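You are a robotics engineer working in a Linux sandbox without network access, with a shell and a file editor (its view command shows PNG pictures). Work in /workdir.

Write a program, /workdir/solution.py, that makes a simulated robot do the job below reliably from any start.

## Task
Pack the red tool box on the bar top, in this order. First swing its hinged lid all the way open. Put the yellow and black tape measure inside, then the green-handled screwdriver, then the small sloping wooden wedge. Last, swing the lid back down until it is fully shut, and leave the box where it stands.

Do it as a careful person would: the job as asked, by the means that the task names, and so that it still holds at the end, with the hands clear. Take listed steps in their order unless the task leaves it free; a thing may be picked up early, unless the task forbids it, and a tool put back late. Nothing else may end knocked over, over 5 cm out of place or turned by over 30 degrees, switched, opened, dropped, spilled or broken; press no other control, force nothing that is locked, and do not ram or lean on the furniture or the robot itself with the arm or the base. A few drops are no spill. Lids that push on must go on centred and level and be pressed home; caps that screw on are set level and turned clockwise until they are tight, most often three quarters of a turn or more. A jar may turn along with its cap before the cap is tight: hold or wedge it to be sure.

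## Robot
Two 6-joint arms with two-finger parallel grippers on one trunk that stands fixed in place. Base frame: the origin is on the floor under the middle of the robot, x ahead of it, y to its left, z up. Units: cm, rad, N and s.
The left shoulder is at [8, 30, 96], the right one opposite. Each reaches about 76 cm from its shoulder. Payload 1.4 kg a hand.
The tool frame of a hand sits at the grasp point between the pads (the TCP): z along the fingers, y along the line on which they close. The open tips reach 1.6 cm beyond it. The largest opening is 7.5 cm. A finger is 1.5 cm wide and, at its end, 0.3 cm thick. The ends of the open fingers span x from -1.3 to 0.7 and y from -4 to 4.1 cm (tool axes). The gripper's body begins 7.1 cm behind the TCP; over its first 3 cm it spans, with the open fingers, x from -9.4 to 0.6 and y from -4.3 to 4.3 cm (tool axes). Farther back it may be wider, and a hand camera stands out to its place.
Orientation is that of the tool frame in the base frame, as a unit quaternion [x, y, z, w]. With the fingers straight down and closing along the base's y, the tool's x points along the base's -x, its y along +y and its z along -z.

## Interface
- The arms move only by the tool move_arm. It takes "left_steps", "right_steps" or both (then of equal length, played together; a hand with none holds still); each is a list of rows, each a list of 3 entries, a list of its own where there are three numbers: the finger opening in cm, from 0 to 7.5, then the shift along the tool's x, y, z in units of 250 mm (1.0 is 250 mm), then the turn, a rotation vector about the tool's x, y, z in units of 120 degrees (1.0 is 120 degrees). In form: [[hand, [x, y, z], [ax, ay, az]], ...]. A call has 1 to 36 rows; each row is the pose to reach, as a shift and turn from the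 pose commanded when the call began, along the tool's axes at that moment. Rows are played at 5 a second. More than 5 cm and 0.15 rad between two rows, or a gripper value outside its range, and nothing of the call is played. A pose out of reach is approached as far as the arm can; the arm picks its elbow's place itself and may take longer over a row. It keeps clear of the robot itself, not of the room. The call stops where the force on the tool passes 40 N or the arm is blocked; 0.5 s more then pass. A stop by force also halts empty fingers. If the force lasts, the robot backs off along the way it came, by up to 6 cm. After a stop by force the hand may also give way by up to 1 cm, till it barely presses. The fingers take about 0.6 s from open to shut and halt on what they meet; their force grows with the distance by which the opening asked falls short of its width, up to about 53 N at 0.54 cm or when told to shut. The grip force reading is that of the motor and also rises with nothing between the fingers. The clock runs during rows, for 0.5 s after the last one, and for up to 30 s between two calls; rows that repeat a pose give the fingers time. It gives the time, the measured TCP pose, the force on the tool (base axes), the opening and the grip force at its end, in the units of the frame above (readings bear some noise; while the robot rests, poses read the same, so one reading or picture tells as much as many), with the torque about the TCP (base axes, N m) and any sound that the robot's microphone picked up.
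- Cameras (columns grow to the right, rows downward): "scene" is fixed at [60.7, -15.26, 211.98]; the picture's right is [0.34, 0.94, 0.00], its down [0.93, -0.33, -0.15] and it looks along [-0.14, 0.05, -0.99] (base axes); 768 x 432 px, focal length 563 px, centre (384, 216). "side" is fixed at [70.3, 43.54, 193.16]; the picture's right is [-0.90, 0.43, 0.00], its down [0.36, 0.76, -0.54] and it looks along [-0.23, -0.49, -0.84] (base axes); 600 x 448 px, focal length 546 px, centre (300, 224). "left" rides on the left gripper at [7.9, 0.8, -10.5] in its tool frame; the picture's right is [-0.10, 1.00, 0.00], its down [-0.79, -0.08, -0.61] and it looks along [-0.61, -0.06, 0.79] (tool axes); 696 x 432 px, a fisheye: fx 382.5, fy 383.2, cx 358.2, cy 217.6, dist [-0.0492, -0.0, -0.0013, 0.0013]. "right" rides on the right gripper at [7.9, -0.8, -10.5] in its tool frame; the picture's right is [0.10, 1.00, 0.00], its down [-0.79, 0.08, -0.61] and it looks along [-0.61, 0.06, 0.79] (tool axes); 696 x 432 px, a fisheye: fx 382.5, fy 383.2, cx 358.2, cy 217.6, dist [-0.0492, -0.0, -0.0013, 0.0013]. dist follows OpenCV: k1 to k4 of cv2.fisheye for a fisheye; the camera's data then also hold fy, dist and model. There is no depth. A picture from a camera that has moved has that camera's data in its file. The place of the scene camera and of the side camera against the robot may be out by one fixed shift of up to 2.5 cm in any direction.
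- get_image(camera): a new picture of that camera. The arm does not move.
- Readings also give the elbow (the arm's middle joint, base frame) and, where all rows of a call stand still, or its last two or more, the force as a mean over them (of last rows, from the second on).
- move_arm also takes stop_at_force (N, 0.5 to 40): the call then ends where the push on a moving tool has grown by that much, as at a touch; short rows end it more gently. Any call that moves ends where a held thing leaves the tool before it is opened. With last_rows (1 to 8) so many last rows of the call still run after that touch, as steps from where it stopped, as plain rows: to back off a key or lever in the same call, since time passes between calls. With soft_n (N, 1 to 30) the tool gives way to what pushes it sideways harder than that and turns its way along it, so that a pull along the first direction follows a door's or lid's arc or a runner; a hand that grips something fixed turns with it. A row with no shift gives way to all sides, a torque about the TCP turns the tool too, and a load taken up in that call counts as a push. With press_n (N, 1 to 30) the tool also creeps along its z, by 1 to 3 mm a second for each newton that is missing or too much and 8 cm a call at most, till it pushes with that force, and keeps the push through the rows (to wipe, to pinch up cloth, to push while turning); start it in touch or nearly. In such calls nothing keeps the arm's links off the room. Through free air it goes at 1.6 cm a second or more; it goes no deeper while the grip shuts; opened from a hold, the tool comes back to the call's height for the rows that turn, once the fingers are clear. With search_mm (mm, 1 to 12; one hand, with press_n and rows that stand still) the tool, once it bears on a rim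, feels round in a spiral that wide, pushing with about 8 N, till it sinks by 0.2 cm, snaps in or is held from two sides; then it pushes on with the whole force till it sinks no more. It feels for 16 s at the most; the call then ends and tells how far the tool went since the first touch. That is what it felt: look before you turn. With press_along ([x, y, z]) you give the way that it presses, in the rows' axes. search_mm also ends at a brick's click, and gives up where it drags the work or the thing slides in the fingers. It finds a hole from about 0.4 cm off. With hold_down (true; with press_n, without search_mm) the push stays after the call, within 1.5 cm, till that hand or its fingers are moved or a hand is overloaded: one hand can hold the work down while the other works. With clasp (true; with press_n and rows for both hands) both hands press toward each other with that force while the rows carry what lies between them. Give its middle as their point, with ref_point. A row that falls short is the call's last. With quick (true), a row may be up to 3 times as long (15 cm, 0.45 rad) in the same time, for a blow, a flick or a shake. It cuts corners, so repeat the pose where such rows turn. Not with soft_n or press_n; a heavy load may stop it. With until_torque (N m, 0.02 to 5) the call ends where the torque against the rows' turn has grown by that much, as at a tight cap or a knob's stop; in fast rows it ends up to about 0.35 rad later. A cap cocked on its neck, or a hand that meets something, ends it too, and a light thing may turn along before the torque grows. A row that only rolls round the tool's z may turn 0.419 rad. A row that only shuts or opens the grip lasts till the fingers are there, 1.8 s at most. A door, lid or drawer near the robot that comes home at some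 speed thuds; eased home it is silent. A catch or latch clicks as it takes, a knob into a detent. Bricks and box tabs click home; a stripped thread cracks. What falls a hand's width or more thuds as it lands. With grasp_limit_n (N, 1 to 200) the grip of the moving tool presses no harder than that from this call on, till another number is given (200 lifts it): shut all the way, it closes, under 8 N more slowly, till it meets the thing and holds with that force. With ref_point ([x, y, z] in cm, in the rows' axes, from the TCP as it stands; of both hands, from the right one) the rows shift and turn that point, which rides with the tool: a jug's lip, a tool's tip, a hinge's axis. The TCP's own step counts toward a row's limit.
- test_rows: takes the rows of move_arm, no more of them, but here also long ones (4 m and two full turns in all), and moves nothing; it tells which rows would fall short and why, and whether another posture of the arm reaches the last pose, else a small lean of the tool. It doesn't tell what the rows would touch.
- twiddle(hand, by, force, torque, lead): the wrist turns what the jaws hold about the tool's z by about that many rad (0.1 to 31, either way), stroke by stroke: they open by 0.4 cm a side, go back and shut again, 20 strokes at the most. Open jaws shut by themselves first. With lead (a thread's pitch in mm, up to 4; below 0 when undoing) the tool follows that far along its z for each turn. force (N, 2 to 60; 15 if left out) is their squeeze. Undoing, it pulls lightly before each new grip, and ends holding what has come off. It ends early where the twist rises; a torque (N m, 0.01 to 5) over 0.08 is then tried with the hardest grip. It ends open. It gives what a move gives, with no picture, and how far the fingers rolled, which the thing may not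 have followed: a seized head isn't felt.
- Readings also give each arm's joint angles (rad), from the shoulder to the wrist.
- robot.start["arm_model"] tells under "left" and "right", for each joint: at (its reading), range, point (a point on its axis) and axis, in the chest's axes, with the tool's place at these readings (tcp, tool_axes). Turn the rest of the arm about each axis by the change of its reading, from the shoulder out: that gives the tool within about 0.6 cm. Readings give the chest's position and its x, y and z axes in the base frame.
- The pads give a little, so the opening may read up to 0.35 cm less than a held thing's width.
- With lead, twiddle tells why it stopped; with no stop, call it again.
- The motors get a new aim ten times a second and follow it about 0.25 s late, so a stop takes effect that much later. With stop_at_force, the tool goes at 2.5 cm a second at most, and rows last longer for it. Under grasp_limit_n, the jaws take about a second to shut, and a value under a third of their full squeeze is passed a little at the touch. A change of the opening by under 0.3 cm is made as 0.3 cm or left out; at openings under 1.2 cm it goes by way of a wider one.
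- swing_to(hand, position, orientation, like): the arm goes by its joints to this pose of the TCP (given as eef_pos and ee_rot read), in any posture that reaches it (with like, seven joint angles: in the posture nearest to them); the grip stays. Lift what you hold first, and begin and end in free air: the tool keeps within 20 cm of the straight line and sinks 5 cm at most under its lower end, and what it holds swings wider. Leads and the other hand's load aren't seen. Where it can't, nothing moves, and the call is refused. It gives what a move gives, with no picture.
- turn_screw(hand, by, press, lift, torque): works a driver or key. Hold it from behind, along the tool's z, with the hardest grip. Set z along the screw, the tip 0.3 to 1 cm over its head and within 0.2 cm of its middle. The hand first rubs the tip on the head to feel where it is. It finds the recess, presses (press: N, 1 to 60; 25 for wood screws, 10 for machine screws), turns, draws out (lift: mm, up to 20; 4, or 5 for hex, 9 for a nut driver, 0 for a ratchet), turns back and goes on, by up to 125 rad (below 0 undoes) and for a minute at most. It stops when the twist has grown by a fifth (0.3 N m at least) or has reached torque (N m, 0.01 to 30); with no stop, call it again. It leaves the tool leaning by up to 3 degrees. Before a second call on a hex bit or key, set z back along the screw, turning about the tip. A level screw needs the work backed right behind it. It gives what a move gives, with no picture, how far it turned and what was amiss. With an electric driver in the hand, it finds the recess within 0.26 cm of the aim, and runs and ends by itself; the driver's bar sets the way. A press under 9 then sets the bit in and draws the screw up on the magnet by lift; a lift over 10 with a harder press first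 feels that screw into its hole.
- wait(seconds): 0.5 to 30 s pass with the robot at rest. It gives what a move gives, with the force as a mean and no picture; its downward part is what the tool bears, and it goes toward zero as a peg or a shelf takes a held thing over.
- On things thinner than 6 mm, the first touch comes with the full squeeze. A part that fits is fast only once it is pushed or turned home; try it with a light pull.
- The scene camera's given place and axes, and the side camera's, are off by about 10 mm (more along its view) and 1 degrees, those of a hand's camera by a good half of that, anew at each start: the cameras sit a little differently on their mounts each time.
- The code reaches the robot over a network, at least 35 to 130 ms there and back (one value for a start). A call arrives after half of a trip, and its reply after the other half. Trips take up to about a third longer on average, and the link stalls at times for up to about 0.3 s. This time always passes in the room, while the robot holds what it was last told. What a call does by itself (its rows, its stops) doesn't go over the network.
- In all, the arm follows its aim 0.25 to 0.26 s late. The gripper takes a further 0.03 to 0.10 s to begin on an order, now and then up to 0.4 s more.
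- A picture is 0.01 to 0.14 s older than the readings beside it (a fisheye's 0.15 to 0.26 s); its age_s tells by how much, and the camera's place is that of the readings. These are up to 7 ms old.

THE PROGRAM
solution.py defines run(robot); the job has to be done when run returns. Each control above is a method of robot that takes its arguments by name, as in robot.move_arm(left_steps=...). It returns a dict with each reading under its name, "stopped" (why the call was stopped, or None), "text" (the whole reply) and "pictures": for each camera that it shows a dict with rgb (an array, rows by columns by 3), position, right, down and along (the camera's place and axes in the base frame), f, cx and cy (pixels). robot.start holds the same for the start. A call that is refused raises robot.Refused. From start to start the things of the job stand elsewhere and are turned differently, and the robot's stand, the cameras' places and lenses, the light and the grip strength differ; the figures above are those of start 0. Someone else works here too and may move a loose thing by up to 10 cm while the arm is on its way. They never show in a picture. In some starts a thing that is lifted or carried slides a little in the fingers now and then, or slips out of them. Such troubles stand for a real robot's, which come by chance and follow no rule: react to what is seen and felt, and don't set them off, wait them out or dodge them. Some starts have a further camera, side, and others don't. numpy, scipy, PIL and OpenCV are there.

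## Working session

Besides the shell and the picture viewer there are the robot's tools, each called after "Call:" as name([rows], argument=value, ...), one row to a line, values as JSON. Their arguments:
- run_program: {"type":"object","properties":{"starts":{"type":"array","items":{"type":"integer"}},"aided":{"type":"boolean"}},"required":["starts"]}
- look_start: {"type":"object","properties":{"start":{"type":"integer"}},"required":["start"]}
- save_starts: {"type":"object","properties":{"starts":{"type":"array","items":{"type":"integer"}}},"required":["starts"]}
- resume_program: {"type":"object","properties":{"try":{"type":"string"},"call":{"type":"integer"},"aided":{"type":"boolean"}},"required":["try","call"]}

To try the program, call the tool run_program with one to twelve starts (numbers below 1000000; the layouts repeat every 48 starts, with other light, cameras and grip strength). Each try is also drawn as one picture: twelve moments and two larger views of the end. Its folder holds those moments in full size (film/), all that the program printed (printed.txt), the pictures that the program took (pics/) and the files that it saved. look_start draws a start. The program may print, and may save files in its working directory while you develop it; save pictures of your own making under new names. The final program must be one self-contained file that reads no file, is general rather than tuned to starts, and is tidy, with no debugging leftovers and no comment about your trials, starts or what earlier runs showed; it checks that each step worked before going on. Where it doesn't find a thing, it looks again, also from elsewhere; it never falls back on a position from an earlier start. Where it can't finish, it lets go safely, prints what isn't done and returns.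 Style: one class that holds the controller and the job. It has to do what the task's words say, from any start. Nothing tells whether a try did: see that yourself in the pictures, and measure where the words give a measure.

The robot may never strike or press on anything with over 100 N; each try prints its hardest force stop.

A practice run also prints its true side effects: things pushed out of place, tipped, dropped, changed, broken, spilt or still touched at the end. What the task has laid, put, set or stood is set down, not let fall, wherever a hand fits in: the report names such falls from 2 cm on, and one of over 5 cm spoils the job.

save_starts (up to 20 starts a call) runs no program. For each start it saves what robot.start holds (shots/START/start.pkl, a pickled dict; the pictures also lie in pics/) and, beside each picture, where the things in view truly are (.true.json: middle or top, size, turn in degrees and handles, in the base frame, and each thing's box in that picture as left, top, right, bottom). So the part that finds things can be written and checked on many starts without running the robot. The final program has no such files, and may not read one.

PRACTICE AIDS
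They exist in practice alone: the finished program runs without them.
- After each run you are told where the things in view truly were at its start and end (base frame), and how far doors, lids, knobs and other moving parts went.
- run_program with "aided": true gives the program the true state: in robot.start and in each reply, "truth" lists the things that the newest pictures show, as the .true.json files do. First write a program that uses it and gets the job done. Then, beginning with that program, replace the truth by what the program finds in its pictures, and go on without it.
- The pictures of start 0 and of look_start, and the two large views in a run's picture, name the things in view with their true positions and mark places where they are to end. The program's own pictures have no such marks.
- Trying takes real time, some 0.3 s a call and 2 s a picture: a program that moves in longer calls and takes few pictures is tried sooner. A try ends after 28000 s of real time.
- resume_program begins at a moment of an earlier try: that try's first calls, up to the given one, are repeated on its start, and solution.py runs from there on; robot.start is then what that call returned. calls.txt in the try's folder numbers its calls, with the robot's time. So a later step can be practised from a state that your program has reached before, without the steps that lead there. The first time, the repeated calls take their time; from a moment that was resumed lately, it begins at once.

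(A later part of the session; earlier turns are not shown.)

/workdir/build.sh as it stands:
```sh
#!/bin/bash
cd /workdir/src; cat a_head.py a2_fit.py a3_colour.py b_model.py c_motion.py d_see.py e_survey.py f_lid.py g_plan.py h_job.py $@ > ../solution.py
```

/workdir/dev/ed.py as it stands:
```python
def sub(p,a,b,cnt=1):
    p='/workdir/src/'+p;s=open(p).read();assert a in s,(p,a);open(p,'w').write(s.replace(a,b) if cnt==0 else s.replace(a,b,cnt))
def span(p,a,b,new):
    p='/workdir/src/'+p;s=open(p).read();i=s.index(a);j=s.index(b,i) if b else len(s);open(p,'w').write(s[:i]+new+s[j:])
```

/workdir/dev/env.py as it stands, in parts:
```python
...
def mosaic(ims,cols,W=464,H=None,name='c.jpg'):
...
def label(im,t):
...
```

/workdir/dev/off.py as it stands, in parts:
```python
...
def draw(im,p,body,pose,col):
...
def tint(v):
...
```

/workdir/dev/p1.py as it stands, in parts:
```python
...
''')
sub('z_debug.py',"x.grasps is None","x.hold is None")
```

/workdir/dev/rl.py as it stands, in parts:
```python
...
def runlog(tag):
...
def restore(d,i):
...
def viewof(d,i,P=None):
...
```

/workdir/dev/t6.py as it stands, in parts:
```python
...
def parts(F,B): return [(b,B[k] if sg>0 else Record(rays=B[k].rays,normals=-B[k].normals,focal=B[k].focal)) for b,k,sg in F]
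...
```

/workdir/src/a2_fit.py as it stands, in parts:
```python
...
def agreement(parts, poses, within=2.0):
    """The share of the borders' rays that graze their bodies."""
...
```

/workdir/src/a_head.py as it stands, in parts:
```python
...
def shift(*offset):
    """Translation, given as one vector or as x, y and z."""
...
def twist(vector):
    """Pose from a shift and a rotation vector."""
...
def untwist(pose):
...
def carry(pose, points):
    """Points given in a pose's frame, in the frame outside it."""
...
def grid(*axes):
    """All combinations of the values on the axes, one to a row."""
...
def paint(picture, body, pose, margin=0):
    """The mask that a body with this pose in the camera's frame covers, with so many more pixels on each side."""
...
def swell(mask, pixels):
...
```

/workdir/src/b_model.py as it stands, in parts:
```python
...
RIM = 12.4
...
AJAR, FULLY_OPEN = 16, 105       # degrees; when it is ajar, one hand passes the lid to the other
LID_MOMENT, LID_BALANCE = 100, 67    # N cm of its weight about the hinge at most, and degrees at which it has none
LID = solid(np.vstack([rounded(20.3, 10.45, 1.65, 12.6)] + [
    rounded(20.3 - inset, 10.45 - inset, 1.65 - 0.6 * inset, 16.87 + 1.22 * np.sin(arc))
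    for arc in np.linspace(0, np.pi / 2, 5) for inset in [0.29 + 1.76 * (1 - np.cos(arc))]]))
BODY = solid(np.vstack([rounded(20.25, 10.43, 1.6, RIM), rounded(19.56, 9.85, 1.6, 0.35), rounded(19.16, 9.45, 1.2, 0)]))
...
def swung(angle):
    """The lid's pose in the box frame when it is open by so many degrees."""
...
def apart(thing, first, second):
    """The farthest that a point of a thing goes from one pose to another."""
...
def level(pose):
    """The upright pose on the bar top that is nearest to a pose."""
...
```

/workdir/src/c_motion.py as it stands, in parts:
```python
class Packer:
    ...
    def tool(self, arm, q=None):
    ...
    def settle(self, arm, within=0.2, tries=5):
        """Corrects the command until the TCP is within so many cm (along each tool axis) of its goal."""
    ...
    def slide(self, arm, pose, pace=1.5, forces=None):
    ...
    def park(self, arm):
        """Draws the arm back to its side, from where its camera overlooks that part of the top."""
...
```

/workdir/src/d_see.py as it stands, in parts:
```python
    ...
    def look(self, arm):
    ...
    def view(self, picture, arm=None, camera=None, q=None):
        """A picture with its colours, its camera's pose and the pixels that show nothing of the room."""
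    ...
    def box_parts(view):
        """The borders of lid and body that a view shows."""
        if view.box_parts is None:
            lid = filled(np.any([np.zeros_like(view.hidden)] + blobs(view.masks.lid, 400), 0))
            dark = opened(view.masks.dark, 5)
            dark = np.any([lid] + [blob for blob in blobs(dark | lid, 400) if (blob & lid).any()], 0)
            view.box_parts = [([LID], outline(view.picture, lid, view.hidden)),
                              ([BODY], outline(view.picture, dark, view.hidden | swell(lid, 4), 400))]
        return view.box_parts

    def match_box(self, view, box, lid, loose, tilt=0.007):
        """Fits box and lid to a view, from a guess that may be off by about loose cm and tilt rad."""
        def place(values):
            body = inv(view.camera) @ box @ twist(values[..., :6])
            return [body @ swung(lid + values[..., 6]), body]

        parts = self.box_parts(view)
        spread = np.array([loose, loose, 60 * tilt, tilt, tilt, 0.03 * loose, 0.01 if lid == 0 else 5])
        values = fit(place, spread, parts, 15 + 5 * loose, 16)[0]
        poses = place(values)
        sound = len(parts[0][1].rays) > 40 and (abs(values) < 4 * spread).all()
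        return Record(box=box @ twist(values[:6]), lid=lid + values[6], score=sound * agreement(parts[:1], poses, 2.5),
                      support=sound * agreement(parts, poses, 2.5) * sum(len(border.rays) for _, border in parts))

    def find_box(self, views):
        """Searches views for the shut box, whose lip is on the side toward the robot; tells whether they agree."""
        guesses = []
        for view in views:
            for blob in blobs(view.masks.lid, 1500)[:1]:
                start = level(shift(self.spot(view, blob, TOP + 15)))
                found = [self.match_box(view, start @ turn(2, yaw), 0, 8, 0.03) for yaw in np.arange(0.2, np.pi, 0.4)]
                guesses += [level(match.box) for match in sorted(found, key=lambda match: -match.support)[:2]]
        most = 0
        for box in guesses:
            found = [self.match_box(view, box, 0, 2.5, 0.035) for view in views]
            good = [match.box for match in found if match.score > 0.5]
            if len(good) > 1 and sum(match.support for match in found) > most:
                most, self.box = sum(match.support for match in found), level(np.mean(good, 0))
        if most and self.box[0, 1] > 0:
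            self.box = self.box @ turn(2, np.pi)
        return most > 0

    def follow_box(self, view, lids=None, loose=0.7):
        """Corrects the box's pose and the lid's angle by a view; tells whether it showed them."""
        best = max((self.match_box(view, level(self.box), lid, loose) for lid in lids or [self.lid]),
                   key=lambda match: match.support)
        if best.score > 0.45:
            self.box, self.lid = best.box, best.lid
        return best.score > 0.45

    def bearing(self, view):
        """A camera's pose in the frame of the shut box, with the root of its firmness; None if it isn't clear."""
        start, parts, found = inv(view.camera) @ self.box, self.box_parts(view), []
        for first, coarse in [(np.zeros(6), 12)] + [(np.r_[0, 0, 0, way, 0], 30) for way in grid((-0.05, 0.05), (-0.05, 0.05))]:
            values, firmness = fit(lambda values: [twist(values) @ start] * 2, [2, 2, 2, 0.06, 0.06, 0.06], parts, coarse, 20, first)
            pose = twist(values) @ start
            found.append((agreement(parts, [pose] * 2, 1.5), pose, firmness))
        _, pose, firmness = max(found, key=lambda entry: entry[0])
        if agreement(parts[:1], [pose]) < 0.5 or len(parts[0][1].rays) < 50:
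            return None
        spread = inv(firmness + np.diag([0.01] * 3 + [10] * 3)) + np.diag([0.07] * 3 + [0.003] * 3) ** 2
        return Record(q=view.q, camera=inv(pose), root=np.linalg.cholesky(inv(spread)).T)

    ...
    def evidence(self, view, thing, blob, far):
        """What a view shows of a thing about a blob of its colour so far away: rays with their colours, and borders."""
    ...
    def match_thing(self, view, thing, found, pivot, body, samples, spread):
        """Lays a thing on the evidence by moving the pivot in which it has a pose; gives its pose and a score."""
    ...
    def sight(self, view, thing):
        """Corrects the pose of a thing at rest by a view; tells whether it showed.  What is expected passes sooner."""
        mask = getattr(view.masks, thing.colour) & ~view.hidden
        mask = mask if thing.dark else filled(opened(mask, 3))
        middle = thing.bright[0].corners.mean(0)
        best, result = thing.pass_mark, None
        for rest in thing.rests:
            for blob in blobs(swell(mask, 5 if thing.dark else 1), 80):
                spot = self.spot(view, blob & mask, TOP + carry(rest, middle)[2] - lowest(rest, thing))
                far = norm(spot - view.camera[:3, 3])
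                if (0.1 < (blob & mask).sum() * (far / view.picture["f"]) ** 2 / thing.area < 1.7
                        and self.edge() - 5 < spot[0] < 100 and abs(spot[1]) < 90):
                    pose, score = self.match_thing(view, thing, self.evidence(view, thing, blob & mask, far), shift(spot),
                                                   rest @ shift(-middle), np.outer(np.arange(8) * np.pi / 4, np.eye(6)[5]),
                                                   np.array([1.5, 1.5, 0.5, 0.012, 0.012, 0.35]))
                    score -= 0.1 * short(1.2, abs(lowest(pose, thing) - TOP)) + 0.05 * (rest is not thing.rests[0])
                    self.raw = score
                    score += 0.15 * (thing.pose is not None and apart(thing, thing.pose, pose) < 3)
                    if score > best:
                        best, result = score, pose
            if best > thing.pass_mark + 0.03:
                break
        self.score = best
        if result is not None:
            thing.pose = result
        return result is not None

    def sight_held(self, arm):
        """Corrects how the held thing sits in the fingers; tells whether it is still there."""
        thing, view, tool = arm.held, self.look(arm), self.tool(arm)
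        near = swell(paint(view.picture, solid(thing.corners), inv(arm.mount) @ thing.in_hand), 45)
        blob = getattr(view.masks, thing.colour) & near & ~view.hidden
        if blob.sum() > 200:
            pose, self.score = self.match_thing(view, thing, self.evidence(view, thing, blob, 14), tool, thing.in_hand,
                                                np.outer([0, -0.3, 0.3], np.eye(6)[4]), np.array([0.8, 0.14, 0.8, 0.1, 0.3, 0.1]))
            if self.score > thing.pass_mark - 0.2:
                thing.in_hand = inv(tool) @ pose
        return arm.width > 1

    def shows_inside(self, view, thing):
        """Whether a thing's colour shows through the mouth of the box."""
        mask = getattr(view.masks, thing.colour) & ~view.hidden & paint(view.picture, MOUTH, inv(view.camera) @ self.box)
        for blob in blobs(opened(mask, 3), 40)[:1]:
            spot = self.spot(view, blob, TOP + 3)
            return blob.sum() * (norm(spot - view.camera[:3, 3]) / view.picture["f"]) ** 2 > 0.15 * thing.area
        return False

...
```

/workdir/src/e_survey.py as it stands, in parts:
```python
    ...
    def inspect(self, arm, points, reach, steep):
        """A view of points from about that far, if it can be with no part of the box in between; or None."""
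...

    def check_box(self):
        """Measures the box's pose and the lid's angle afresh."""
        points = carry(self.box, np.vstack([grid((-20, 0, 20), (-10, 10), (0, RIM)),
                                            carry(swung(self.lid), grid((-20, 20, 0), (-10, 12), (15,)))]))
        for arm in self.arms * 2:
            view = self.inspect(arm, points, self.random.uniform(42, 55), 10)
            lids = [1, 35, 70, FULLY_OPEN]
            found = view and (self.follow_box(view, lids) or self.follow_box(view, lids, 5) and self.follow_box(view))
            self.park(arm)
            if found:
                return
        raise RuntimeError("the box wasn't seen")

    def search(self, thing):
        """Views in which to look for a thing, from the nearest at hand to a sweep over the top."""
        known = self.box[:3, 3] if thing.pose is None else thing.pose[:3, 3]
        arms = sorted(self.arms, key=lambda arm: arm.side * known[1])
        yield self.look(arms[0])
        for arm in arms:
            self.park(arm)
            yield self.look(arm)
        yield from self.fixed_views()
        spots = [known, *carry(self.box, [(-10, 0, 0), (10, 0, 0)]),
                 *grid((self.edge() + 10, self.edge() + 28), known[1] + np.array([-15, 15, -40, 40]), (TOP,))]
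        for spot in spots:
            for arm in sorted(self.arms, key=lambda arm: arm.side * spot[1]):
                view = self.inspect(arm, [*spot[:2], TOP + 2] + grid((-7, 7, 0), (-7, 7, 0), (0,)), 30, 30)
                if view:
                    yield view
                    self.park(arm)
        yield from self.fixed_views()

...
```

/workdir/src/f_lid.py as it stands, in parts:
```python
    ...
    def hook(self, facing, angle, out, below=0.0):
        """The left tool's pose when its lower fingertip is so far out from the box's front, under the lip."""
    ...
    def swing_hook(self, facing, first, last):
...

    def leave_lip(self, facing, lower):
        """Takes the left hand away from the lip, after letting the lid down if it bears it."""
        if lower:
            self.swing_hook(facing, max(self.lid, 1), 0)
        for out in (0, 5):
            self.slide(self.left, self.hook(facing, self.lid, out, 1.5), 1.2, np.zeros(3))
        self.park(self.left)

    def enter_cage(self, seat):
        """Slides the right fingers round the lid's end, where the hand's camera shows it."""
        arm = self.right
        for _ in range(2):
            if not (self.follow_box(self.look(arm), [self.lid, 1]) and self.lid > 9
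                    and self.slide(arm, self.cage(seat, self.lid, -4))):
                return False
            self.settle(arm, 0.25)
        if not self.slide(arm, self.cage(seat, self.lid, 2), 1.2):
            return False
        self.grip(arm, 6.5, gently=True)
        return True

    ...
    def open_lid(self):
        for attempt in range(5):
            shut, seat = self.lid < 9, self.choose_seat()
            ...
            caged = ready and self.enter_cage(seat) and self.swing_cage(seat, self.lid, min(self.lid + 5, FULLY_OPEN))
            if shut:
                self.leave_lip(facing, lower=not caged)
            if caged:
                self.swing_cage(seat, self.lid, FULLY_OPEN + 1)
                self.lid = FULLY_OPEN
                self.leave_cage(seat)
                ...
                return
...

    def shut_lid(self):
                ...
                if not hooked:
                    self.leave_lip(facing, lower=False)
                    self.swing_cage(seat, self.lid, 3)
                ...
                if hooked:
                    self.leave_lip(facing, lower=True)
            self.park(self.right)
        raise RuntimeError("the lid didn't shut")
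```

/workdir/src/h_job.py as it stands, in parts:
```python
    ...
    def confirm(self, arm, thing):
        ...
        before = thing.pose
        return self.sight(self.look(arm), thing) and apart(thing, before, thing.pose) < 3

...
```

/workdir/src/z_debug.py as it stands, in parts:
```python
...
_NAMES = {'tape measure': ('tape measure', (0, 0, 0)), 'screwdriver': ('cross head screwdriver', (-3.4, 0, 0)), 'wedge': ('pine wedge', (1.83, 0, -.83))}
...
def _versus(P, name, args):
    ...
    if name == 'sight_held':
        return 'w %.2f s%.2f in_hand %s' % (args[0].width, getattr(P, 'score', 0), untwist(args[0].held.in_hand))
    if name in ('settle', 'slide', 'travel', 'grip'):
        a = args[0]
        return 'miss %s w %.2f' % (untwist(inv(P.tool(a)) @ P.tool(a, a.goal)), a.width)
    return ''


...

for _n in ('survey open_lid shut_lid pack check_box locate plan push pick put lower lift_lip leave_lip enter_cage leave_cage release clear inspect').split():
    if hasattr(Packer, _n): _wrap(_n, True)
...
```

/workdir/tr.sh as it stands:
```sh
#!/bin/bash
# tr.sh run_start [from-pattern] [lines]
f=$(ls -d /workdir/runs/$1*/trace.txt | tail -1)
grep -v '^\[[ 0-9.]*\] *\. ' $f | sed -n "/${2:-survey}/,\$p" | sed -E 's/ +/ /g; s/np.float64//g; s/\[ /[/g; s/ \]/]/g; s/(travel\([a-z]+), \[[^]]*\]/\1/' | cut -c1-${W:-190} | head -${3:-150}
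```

View /workdir/dev/c.jpg

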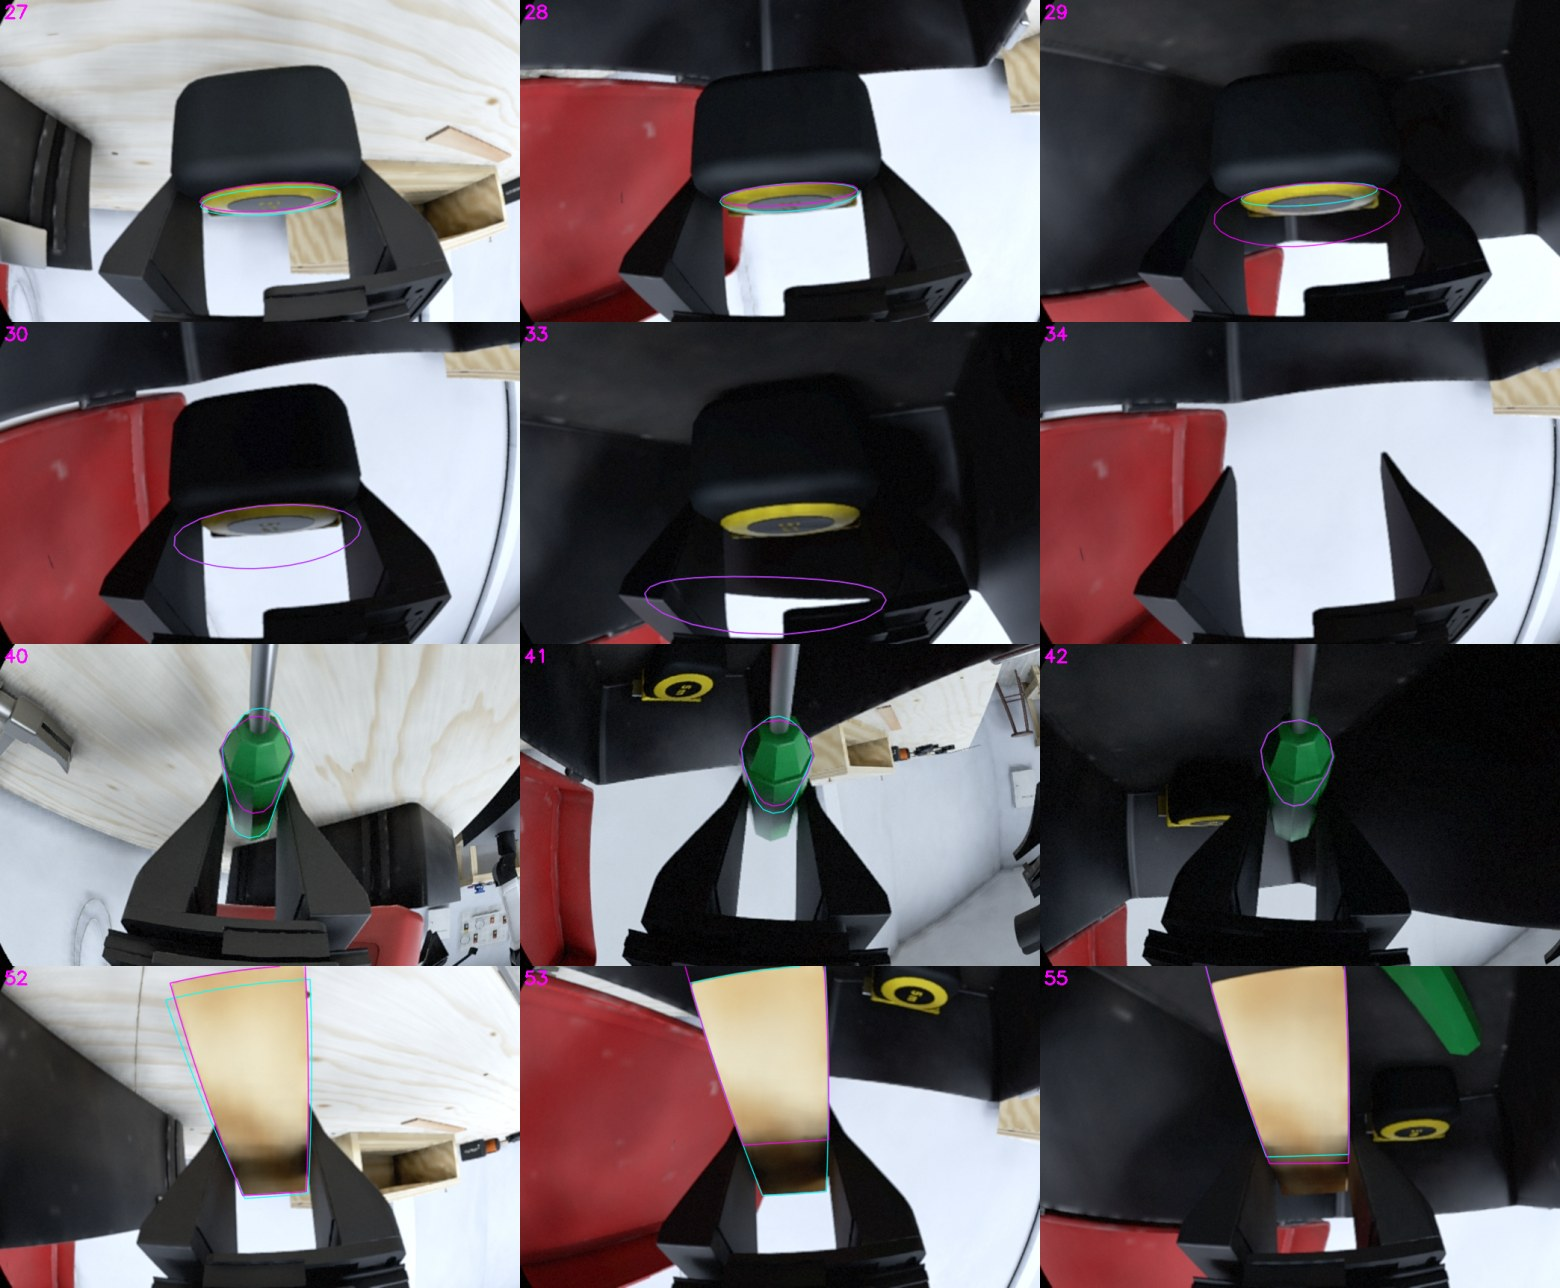

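```bash
cd /workdir/dev && cat > v2.py <<'EOF'
from rl import *
# v2.py tag i j k ... : tinted pictures with box state before (green) and after (cyan)
d=runlog(sys.argv[1]);ims=[]
for i in map(int,sys.argv[2:]):
    P,v=viewof(d,i);Q=restore(d,min(i+1,len(d['log'])-1));e=d['log'][i]
    for im in (v.picture['rgb'].copy(),tint(v)):
        for S,c in ((P,(0,255,0)),(Q,(0,255,255))):
            draw(im,e['p'],BODY,inv(v.camera)@S.box,c);draw(im,e['p'],LID,inv(v.camera)@S.box@swung(S.lid),c)
        ims.append(label(im,i))
mosaic(ims,int(os.environ.get('C',4)),int(os.environ.get('W',400)))
EOF
python v2.py 019_start47 74 75 76 81 79 36; python -c "
from rl import *
d=runlog('019_start47');print(d['log'][79]['truth']['tool box lid']);print(d['log'][41]['truth']['cross head screwdriver']);print(d['log'][30]['truth']['tape measure'])"; cd ..; ./tr.sh 019_start21 'pack(tape' 300 | grep -E 'sight_held|lower|slide|follow_box|swing|!!' | cut -c1-170
```

```text
{'name': 'tool box lid', 'centre': [54.2, 3.1, 109.3], 'handles': [[48.6, 12.9, 109.1]], 'moves': 'turns', 'axis': [0.87, 0.49, 0.0], 'pivot': [58.6, -4.6, 101.9], 'now': 17.9, 'shut_open': [0.0, 105.0], 'at': 232}
{'name': 'cross head screwdriver', 'centre': [47.9, 2.2, 104.2], 'size': [22.0, 2.6, 2.6], 'yaw': -132.0, 'tilt': 24, 'foot_top_z': [99.0, 109.4], 'at': 128}
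{'name': 'tape measure', 'centre': [65.3, 8.3, 107.3], 'size': [8.2, 7.2, 4.4], 'yaw': 15.0, 'tilt': 37, 'foot_top_z': [103.0, 111.7], 'at': 98}
[73 163.0] = slide(left, <[44.62 38.83 96.25] z[0.66 -0.21 -0.72]>) -> True miss [-0.07 0.01 -0.03 0. -0. -0.] w 7.49 
[75 164.4] = slide(left, <[44.69 38.61 96.28] z[0.66 -0.21 -0.72]>) -> True miss [-0.15 0.05 -0.12 -0. -0. 0.] w 7.49 
[77 167.6] = slide(left, <[48.38 37.45 92.17] z[0.66 -0.21 -0.72]>, 0.90) -> True miss [-0.22 0.1 -0.08 -0.01 -0.01 0.] w 7.49 
[80 171.9] = sight_held(left) -> True w 6.96 s0.95 in_hand [-0.08 -0.02 -0.02 0.02 -2.44 0.] 
[82 179.4] = sight_held(left) -> True w 6.96 s0.95 in_hand [-0.08 -0.02 -0.02 0.02 -2.44 0.] 
[82 179.4] > lower(left, arr(11, 6), <[-0.08 -0.02 -0.02] z[-0.65 -0.01 -0.76]>)
[84 183.1] = sight_held(left) -> True w 6.96 s0.91 in_hand [6.92 -0.01 -4.32 -0.02 -1.47 0.08] 
[85 187.0] < lower -> False 
[87 191.8] = sight_held(left) -> True w 6.96 s0.91 in_hand [6.92 -0.01 -4.32 -0.02 -1.47 0.08] 
[87 191.8] > lower(left, arr(11, 6), <[6.92 -0.01 -4.32] z[-0.99 -0.03 0.1]>)
[91 197.0] = sight_held(left) -> True w 6.96 s0.91 in_hand [6.92 -0.01 -4.32 -0.02 -1.47 0.08] 
[93 200.7] = slide(left, <[71.2 13.78 98.72] z[0.88 0.42 -0.24]>, 0.70, [0. 0. 0.]) -> True miss [2.75 0.36 0.66 0.01 0.05 0.04] w 6.96 
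[93 200.7] < lower -> True 
[105 228.3] = slide(right, <[42.7 -26.88 94.36] z[0.58 -0.36 -0.73]>) -> True miss [-0.16 0.02 0.01 0. -0. -0.] w 4.88 
[107 230.8] = slide(right, <[45.12 -28.56 91.32] z[0.58 -0.36 -0.73]>, 0.90) -> True miss [-0.12 0.03 0.09 0. -0. -0.] w 4.88 
[110 235.1] = sight_held(right) -> True w 2.51 s0.66 in_hand [2.35 0.05 -1.25 2.79 0.02 -1.44] 
[112 246.3] = sight_held(right) -> True w 2.51 s0.66 in_hand [2.35 0.04 -1.28 2.79 -0.01 -1.4] 
[112 246.3] > lower(right, arr(11, 6), <[2.35 0.05 -1.25] z[-0.81 -0.01 -0.58]>)
[115 250.6] = sight_held(right) -> True w 2.51 s0.62 in_hand [2.2 0.06 -1.37 2.9 0. -1.14] 
[116 254.3] < lower -> False 
[118 259.6] = sight_held(right) -> True w 2.51 s0.64 in_hand [2.32 0.1 -1.12 2.74 -0.02 -1.43] 
[118 259.6] > lower(right, arr(11, 6), <[2.2 0.06 -1.37] z[-0.68 -0.02 -0.73]>)
[118 259.6] < lower -> False 
[120 264.4] = sight_held(right) -> True w 2.51 s0.62 in_hand [2.33 0.09 -1.12 2.74 -0.02 -1.42] 
[120 264.4] > lower(right, arr(11, 6), <[2.32 0.1 -1.12] z[-0.82 -0.04 -0.57]>)
[123 268.9] = sight_held(right) -> True w 2.51 s0.68 in_hand [2.46 0.11 -1.08 2.56 -0.03 -1.73] 
[124 272.7] < lower -> False 
[126 277.5] = sight_held(right) -> True w 2.51 s0.55 in_hand [2.46 0.11 -1.08 2.56 -0.03 -1.73] 
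[126 277.5] > lower(right, arr(11, 6), <[2.46 0.11 -1.08] z[-0.93 -0.04 -0.37]>)
[128 281.2] = sight_held(right) -> True w 2.51 s0.50 in_hand [2.46 0.11 -1.08 2.56 -0.03 -1.73] 
[130 285.1] = slide(right, <[55.72 9.32 93.39] z[0.41 0.77 -0.49]>, 0.70, [0. 0. 0.]) -> True miss [0.05 -0.05 0.24 0. -0. -0.01] w 2.48 
[130 285.1] < lower -> True 
[144 308.4] = slide(left, <[40.63 21.61 96.71] z[0.59 0.32 -0.74]>) -> True miss [0.02 0.06 -0.08 0. -0. 0.] w 5.84 
[146 311.6] = slide(left, <[44.82 24.2 91.34] z[0.59 0.33 -0.74]>, 0.90) -> True miss [-0.05 -0.02 -0.03 -0. -0. 0.] w 5.84 
[149 316.0] = sight_held(left) -> True w 3.50 s0.73 in_hand [0.25 -0. -0.49 0. -2.43 0.] 
[151 321.0] = sight_held(left) -> True w 3.50 s0.73 in_hand [0.35 -0.02 -0.35 0.01 -2.4 -0.] 
[151 321.0] > lower(left, arr(11, 6), <[0.25 -0. -0.49] z[-0.65 -0. -0.76]>)
[153 324.5] = sight_held(left) -> True w 3.50 s0.78 in_hand [0.33 -0.03 -0.36 0.01 -2.41 -0.01] 
[154 327.1] = slide(left, <[59.84 3.82 91.44] z[0.67 0.03 -0.75]>, 0.70, [0. 0. 0.]) -> True miss [0.31 0.12 0.34 0. 0.01 -0.] w 3.50 
[154 327.1] < lower -> True 
[165 344.4] = follow_box(view, [1, 35, 70, 105]) -> True box [58.07 6.17 89.19] 28.4 lid 106.2 | true [58.2, 6.9, 95.6] -150.0 lid 105.0 
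[168 351.1] = follow_box(view, [(106.17316096133963), 1]) -> True box [57.97 6.22 89.24] 28.2 lid 104.6 | true [58.2, 6.9, 95.6] -150.0 lid 105.0 
[169 352.3] = slide(right, <[44.8 -20.69 116.35] z[0.88 0.47 0.]>) -> True miss [-0.14 -0.01 -0.11 0. -0.01 -0.01] w 7.49 
[170 352.3] = follow_box(view, [(104.56009951049708), 1]) -> True box [57.97 6.24 89.25] 28.2 lid 104.4 | true [58.2, 6.9, 95.6] -150.0 lid 105.0 
[171 353.4] = slide(right, <[44.82 -20.65 116.39] z[0.88 0.47 0.]>) -> True miss [-0.25 0.03 -0.19 -0.01 -0.01 -0.01] w 7.49 
[172 355.8] = slide(right, <[50.11 -17.81 116.39] z[0.88 0.47 0.]>, 1.20) -> True miss [-0.42 0.08 -0.04 -0. -0.01 -0.01] w 7.49 
[175 364.7] = swing_cage(<[-20.3 5.4 15.35] z[1. 0. 0.]>, 104.45, 16) -> True box [57.97 6.24 89.25] 28.2 lid 16.0 | true [58.2, 6.9, 95.7] -150.0 lid 17.5 
[177 370.0] = follow_box(view) -> True box [57.97 7.09 89.49] 27.1 lid 17.9 | true [58.2, 6.9, 95.7] -150.0 lid 17.4 
[178 372.2] = slide(left, <[52.08 17.15 111.12] z[0.53 -0.85 -0.03]>, 1.00) -> True miss [0.16 0.33 -0.04 -0. -0. 0.] w 7.49 
[179 373.8] = slide(left, <[52.63 16.09 111.13] z[0.53 -0.85 -0.03]>, 1.00) -> True miss [0.05 0.47 -0.09 -0. -0. 0.01] w 7.49 
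[180 374.7] = slide(left, <[52.9 15.55 111.13] z[0.53 -0.85 -0.03]>, 1.00) -> True miss [0.07 0.34 -0.07 -0. 0. 0.01] w 7.49 
[181 377.3] = swing_hook(<[0. 0. 0.] z[0.09 -1. -0.03]>, 17.88, 19) -> True box [57.97 7.09 89.49] 27.1 lid 19.0 | true [58.2, 6.9, 95.7] -150.0 lid 19.7 
[184 380.6] = follow_box(view) -> True box [57.61 6.17 89.39] 28.5 lid 19.9 | true [58.2, 6.9, 95.7] -150.0 lid 19.6 
[185 382.3] = slide(right, <[40. 0.52 110.11] z[0.88 0.48 -0.01]>, 1.20) -> True miss [-0.1 -0.22 -0.04 0.01 0. 0.] w 7.49 
[186 384.9] = slide(right, <[33.85 -2.82 110.15] z[0.88 0.48 -0.01]>, 1.20) -> True miss [0.14 0.14 0.01 -0. 0. -0.] w 7.49 
[188 393.7] = swing_hook(<[0. 0. 0.] z[0.09 -1. -0.03]>, 19.87, 0) -> True box [57.61 6.17 89.39] 28.5 lid 0.0 | true [58.1, 6.9, 95.7] -150.0 lid 3.5 
[189 395.8] = slide(left, <[51.73 16.51 104.29] z[0.55 -0.83 -0.04]>, 1.20, [0. 0. 0.]) -> True miss [-0.03 -1.89 -0.04 0.04 0. -0.05] w 7.46 
[190 398.0] = slide(left, <[49.34 20.9 104.3] z[0.55 -0.83 -0.04]>, 1.20, [0. 0. 0.]) -> True miss [0.57 -1.87 -0.85 0.03 0.03 -0.06] w 7.49 
[191 403.2] !! move_arm None ['heard: click']
[193 406.0] = follow_box(view, [1, 35, 70, 105]) -> True box [57.63 6.71 88.93] 29.1 lid -2.6 | true [55.8, 10.0, 95.6] -151.0 lid -0.0 
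```

View /workdir/dev/c.jpg

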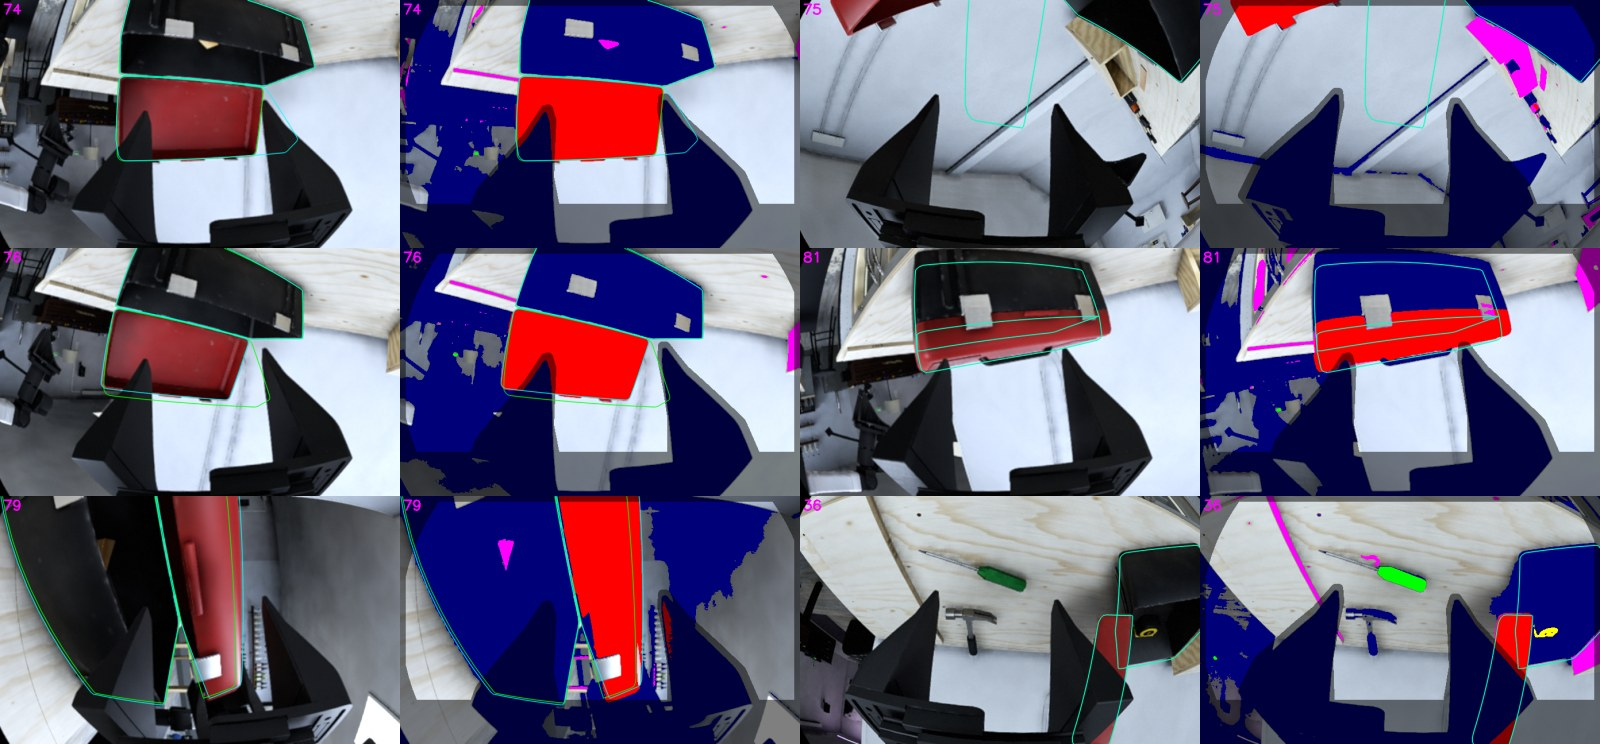

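```bash
cd /workdir && cat > dev/p2.py <<'EOF'
from ed import *
sub('d_see.py','''            view.box_parts = [([LID]''','''            view.lid = lid & ~view.hidden
            view.box_parts = [([LID]''')
span('d_see.py','        sound = len(parts[0][1].rays)','    def find_box','''        drawn = paint(view.picture, LID, poses[0]) & ~view.hidden
        cover = (drawn & view.lid).sum() / (drawn.sum() + (view.lid & ~drawn & swell(drawn, 30)).sum() + 1)
        sound = len(parts[0][1].rays) > 40 and (abs(values) < 4 * spread).all() and -2.5 < lid + values[6] < FULLY_OPEN + 4
        return Record(box=box @ twist(values[:6]), lid=lid + values[6], cover=cover, score=sound * agreement(parts[:1], poses, 2.5),
                      support=sound * cover ** 4 * agreement(parts, poses, 2.5) * sum(len(border.rays) for _, border in parts))

''')
EOF
cd dev && python p2.py && cat > t20.py <<'EOF'
from rl import *
import re
for tag in sys.argv[1:]:
    d=runlog(tag);tr=open(sorted(glob.glob('/workdir/runs/%s*/trace.txt'%tag))[-1]).read().splitlines()
    for a,b in zip(tr,tr[1:]+['']):
        pass
    last=None
    for l in tr:
        m=re.search(r'picture (\d+)',l)
        if m: last=int(m.group(1))
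        if '= follow_box' in l:
            P,v=viewof(d,last);T=d['log'][last]['truth'];s='%s %d true %.1f |'%(tag,last,T['tool box lid']['now'])
            lids=[1,35,70,105] if '35, 70' in l else [P.lid]
            for loose in (.7,4):
                ms=sorted([P.match_box(v,level(P.box),lid,loose) for lid in lids],key=lambda m:-m.support)
                for m in ms[:2 if loose<1 else 1]: s+=' [%.1f s%.2f c%.2f u%.0f d%.1f]'%(m.lid,m.score,m.cover,m.support,norm(m.box[:2,3]-T['tool box']['centre'][:2]))
                s+=' |'
            print(s)
EOF
OMP_NUM_THREADS=1 python t20.py 019_start47 019_start21 017_start0
```

```text
019_start47 16 true -0.0 | [-0.0 s0.48 c0.91 u106 d0.5] | [-0.0 s0.48 c0.91 u107 d0.5] |
019_start47 17 true 18.2 | [18.4 s0.94 c0.98 u257 d0.4] | [18.4 s0.94 c0.98 u257 d0.4] |
019_start47 18 true 18.3 | [18.4 s0.95 c0.98 u272 d0.5] | [18.5 s0.95 c0.98 u271 d0.5] |
019_start47 19 true 105.0 | [104.7 s0.86 c0.97 u138 d0.4] | [104.7 s0.87 c0.98 u139 d0.4] |
019_start47 20 true 105.0 | [106.0 s0.88 c0.98 u194 d0.3] [46.3 s0.59 c0.87 u93 d0.9] | [105.7 s0.90 c0.98 u198 d0.1] |
019_start47 74 true 105.0 | [106.1 s0.87 c0.98 u214 d0.3] [51.3 s0.76 c0.96 u213 d0.3] | [106.1 s0.87 c0.98 u215 d0.3] |
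019_start47 75 true 105.0 | [51.3 s0.00 c0.00 u0 d0.3] | [51.3 s0.00 c0.00 u0 d0.3] |
019_start47 76 true 105.0 | [104.9 s0.91 c0.97 u208 d0.0] [40.9 s0.69 c0.85 u103 d0.4] | [104.6 s0.94 c0.98 u212 d0.2] |
019_start47 77 true 105.0 | [104.6 s0.96 c0.99 u148 d0.1] | [104.6 s0.97 c0.98 u149 d0.6] |
019_start47 78 true 105.0 | [104.5 s0.97 c0.98 u156 d0.4] | [104.4 s0.97 c0.98 u157 d0.6] |
019_start47 79 true 17.9 | [18.4 s0.58 c0.88 u116 d0.3] | [18.1 s0.57 c0.89 u118 d0.4] |
019_start47 80 true 20.1 | [20.6 s0.85 c0.98 u228 d0.3] | [20.6 s0.85 c0.98 u227 d0.3] |
019_start47 81 true -0.0 | [105.1 s0.03 c0.23 u0 d3.9] [35.0 s0.03 c0.22 u0 d3.9] | [-0.1 s0.75 c0.89 u131 d0.3] |
019_start21 16 true -0.0 | [-0.0 s0.56 c0.92 u100 d0.6] | [-0.0 s0.58 c0.93 u100 d1.0] |
019_start21 17 true 19.2 | [19.3 s0.94 c0.97 u211 d1.0] | [19.1 s0.94 c0.97 u209 d1.2] |
019_start21 18 true 19.3 | [19.4 s0.91 c0.98 u211 d1.2] | [19.4 s0.90 c0.98 u211 d1.3] |
019_start21 19 true 105.0 | [104.3 s0.72 c0.97 u117 d1.0] | [104.2 s0.74 c0.97 u120 d1.0] |
019_start21 20 true 105.0 | [104.8 s0.88 c0.97 u231 d1.1] [70.1 s0.33 c0.78 u61 d1.2] | [104.8 s0.88 c0.97 u230 d1.1] |
019_start21 58 true 105.0 | [106.2 s0.88 c0.98 u216 d0.7] [48.7 s0.59 c0.85 u87 d1.1] | [106.1 s0.89 c0.98 u218 d0.7] |
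019_start21 59 true 105.0 | [104.6 s0.84 c0.98 u129 d0.7] | [104.6 s0.84 c0.98 u129 d0.7] |
019_start21 60 true 105.0 | [104.4 s0.85 c0.98 u136 d0.7] | [104.4 s0.86 c0.98 u137 d0.7] |
019_start21 61 true 17.4 | [17.9 s0.48 c0.87 u119 d0.3] | [17.6 s0.46 c0.87 u116 d0.4] |
019_start21 62 true 19.6 | [19.9 s0.81 c0.98 u200 d0.9] | [19.9 s0.80 c0.98 u198 d0.9] |
019_start21 63 true -0.0 | [104.3 s0.01 c0.20 u0 d4.1] [34.9 s0.01 c0.19 u0 d4.1] | [0.2 s0.77 c0.91 u143 d0.8] |
017_start0 16 true -0.0 | [-0.0 s0.65 c0.92 u135 d1.3] | [-0.0 s0.64 c0.92 u135 d1.3] |
017_start0 17 true 20.5 | [20.9 s0.95 c0.98 u251 d1.5] | [20.8 s0.95 c0.98 u251 d1.5] |
017_start0 18 true 20.6 | [20.6 s0.92 c0.97 u228 d1.4] | [20.5 s0.89 c0.97 u221 d1.3] |
017_start0 19 true 105.0 | [104.1 s0.89 c0.98 u131 d1.5] | [104.1 s0.91 c0.98 u135 d1.6] |
017_start0 20 true 105.0 | [105.9 s0.87 c0.97 u200 d1.6] [50.5 s0.59 c0.84 u86 d1.6] | [105.8 s0.87 c0.97 u201 d1.6] |
```

```bash
cd /workdir && cat > dev/p3.py <<'EOF'
from ed import *
span('d_see.py','    def follow_box','    def bearing','''    def follow_box(self, view, lids=(), looses=(0.7,)):
        """Corrects the box's pose and the lid's angle by a view; tells whether it showed them.

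        The lid may also be about at one of the angles given, and the box off by about so many cm."""
        best = max((self.match_box(view, level(self.box), lid, loose) for lid in (self.lid, *lids) for loose in looses),
                   key=lambda match: match.support * match.score * (1.3 if abs(match.lid - self.lid) < 8 else 1))
        found = best.score > 0.35 and best.cover > 0.8
        if found:
            self.box, self.lid = best.box, best.lid
        return found

''')
span('e_survey.py','    def check_box','    def search','''    def check_box(self):
        """Measures the box's pose and the lid's angle afresh; what surprises is looked at once more."""
        for arm in self.arms * 3:
            box, lid = self.box, self.lid
            points = carry(box, np.vstack([grid((-20, 0, 20), (-10, 10), (0, RIM)),
                                           carry(swung(lid), grid((-20, 20, 0), (-10, 12), (15,)))]))
            view = self.inspect(arm, points, self.random.uniform(42, 55), 10)
            found = view and self.follow_box(view, (1, 35, 70, FULLY_OPEN), (0.7, 5))
            self.park(arm)
            if found and abs(self.lid - lid) < 6 and norm((self.box - box)[:3, 3]) < 2.5:
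                return
        raise RuntimeError("the box wasn't seen")

''')
sub('f_lid.py','self.follow_box(self.look(arm), [self.lid, 1])','self.follow_box(self.look(arm), [1])')
span('f_lid.py','    def leave_lip','    def enter_cage','''    def lower_lip(self, facing):
        """Eases the lid home.  The fingertip must pass outside the rim, so it steps outward till it gets by."""
        arm = self.left
        self.swing_hook(facing, max(self.lid, 5), 4)
        for inner, outer in zip((0.05, 0.35, 0.6, 0.85), (0.35, 0.6, 0.85, 1.5)):
            for out in (inner, outer):
                self.slide(arm, self.hook(facing, 3, out), 0.6)
                self.settle(arm, [0.3, 0.25, 0.1], 2)
            self.slide(arm, self.hook(facing, 0, outer, 1.5), 0.4, np.zeros(3))
            if self.tool(arm)[2, 3] - self.tool(arm, arm.goal)[2, 3] < 0.8:
                break
        self.lid = 0.0

    def leave_lip(self, facing):
        for out in (0.5, 5):
            self.slide(self.left, self.hook(facing, self.lid, out, 1.5), 1.2, np.zeros(3))
        self.park(self.left)

''')
sub('f_lid.py','''            if shut:
                self.leave_lip(facing, lower=not caged)
''','''            if shut:
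                if not caged and self.lid > 2:
                    self.lower_lip(facing)
                self.leave_lip(facing)
''')
sub('f_lid.py','self.leave_lip(facing, lower=False)','self.leave_lip(facing)')
sub('f_lid.py','''                    self.leave_lip(facing, lower=True)
''','''                    self.lower_lip(facing)
                    self.leave_lip(facing)
''')
sub('b_model.py','LID_BALANCE = 100, 67 ','LID_BALANCE = 65, 67  ')
# sight: begin also from the expected pose
sub('d_see.py','''                    pose, score = self.match_thing(view, thing, self.evidence(view, thing, blob & mask, far), shift(spot),
                                                   rest @ shift(-middle), np.outer(np.arange(8) * np.pi / 4, np.eye(6)[5]),
                                                   np.array([1.5, 1.5, 0.5, 0.012, 0.012, 0.35]))
''','''                    body, starts = rest @ shift(-middle), np.outer(np.arange(8) * np.pi / 4, np.eye(6)[5])
                    if thing.pose is not None and norm(thing.pose[:3, 3] - spot) < 8:
                        expected = untwist(level(shift(-spot) @ thing.pose @ inv(body)))
                        starts = np.vstack([starts, expected * [1, 1, 0, 0, 0, 1], expected * np.eye(6)[5]])
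                    pose, score = self.match_thing(view, thing, self.evidence(view, thing, blob & mask, far), shift(spot),
                                                   body, starts, np.array([1.5, 1.5, 0.5, 0.012, 0.012, 0.35]))
''')
span('d_see.py','    def sight_held','    def shows_inside','''    def sight_held(self, arm):
        """Corrects how the held thing sits in the fingers; tells whether it is still there."""
        self.look(arm)
        return arm.width > 1

''')
sub('h_job.py','''        return self.sight(self.look(arm), thing) and apart(thing, before, thing.pose) < 3''',
'''        return any(self.sight(self.look(arm), thing) for _ in range(2)) and apart(thing, before, thing.pose) < 3''')
sub('z_debug.py','''        return 'w %.2f s%.2f in_hand %s' % (args[0].width, getattr(P, 'score', 0), untwist(args[0].held.in_hand))
''','''        a = args[0]; th = a.held; k, o = _NAMES[th.name]; s = 'w %.2f s%.2f in_hand %s' % (a.width, getattr(P, 'score', 0), untwist(th.in_hand)[[0, 2, 4]])
        if k in T and T[k]['at'] >= P.robot.calls:
            E = P.tool(a) @ th.in_hand @ shift(-np.array(o))
            s += ' | true-est %s tilt %s est %.0f' % (P.tool(a)[:3, :3].T @ (T[k]['centre'] - E[:3, 3]), T[k].get('tilt'), np.degrees(np.arccos(E[2, 2])))
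        return s
''')
sub('z_debug.py',"lift_lip leave_lip","lift_lip lower_lip leave_lip")
sub('z_debug.py','''        return 'miss %s w %.2f' % (untwist(inv(P.tool(a)) @ P.tool(a, a.goal)), a.width)
''','''        return 'miss %s w %.2f' % (untwist(inv(P.tool(a)) @ P.tool(a, a.goal)), a.width) + (' lid %s box %s' % (T['tool box lid']['now'], T['tool box']['centre'][:2]) if 'tool box lid' in T and 'tool box' in T and T['tool box lid']['now'] < 30 else '')
''')
EOF
cd dev && python p3.py && cd .. && ./build.sh z_debug.py && python -c "import solution"
```

```text
(no output)
```

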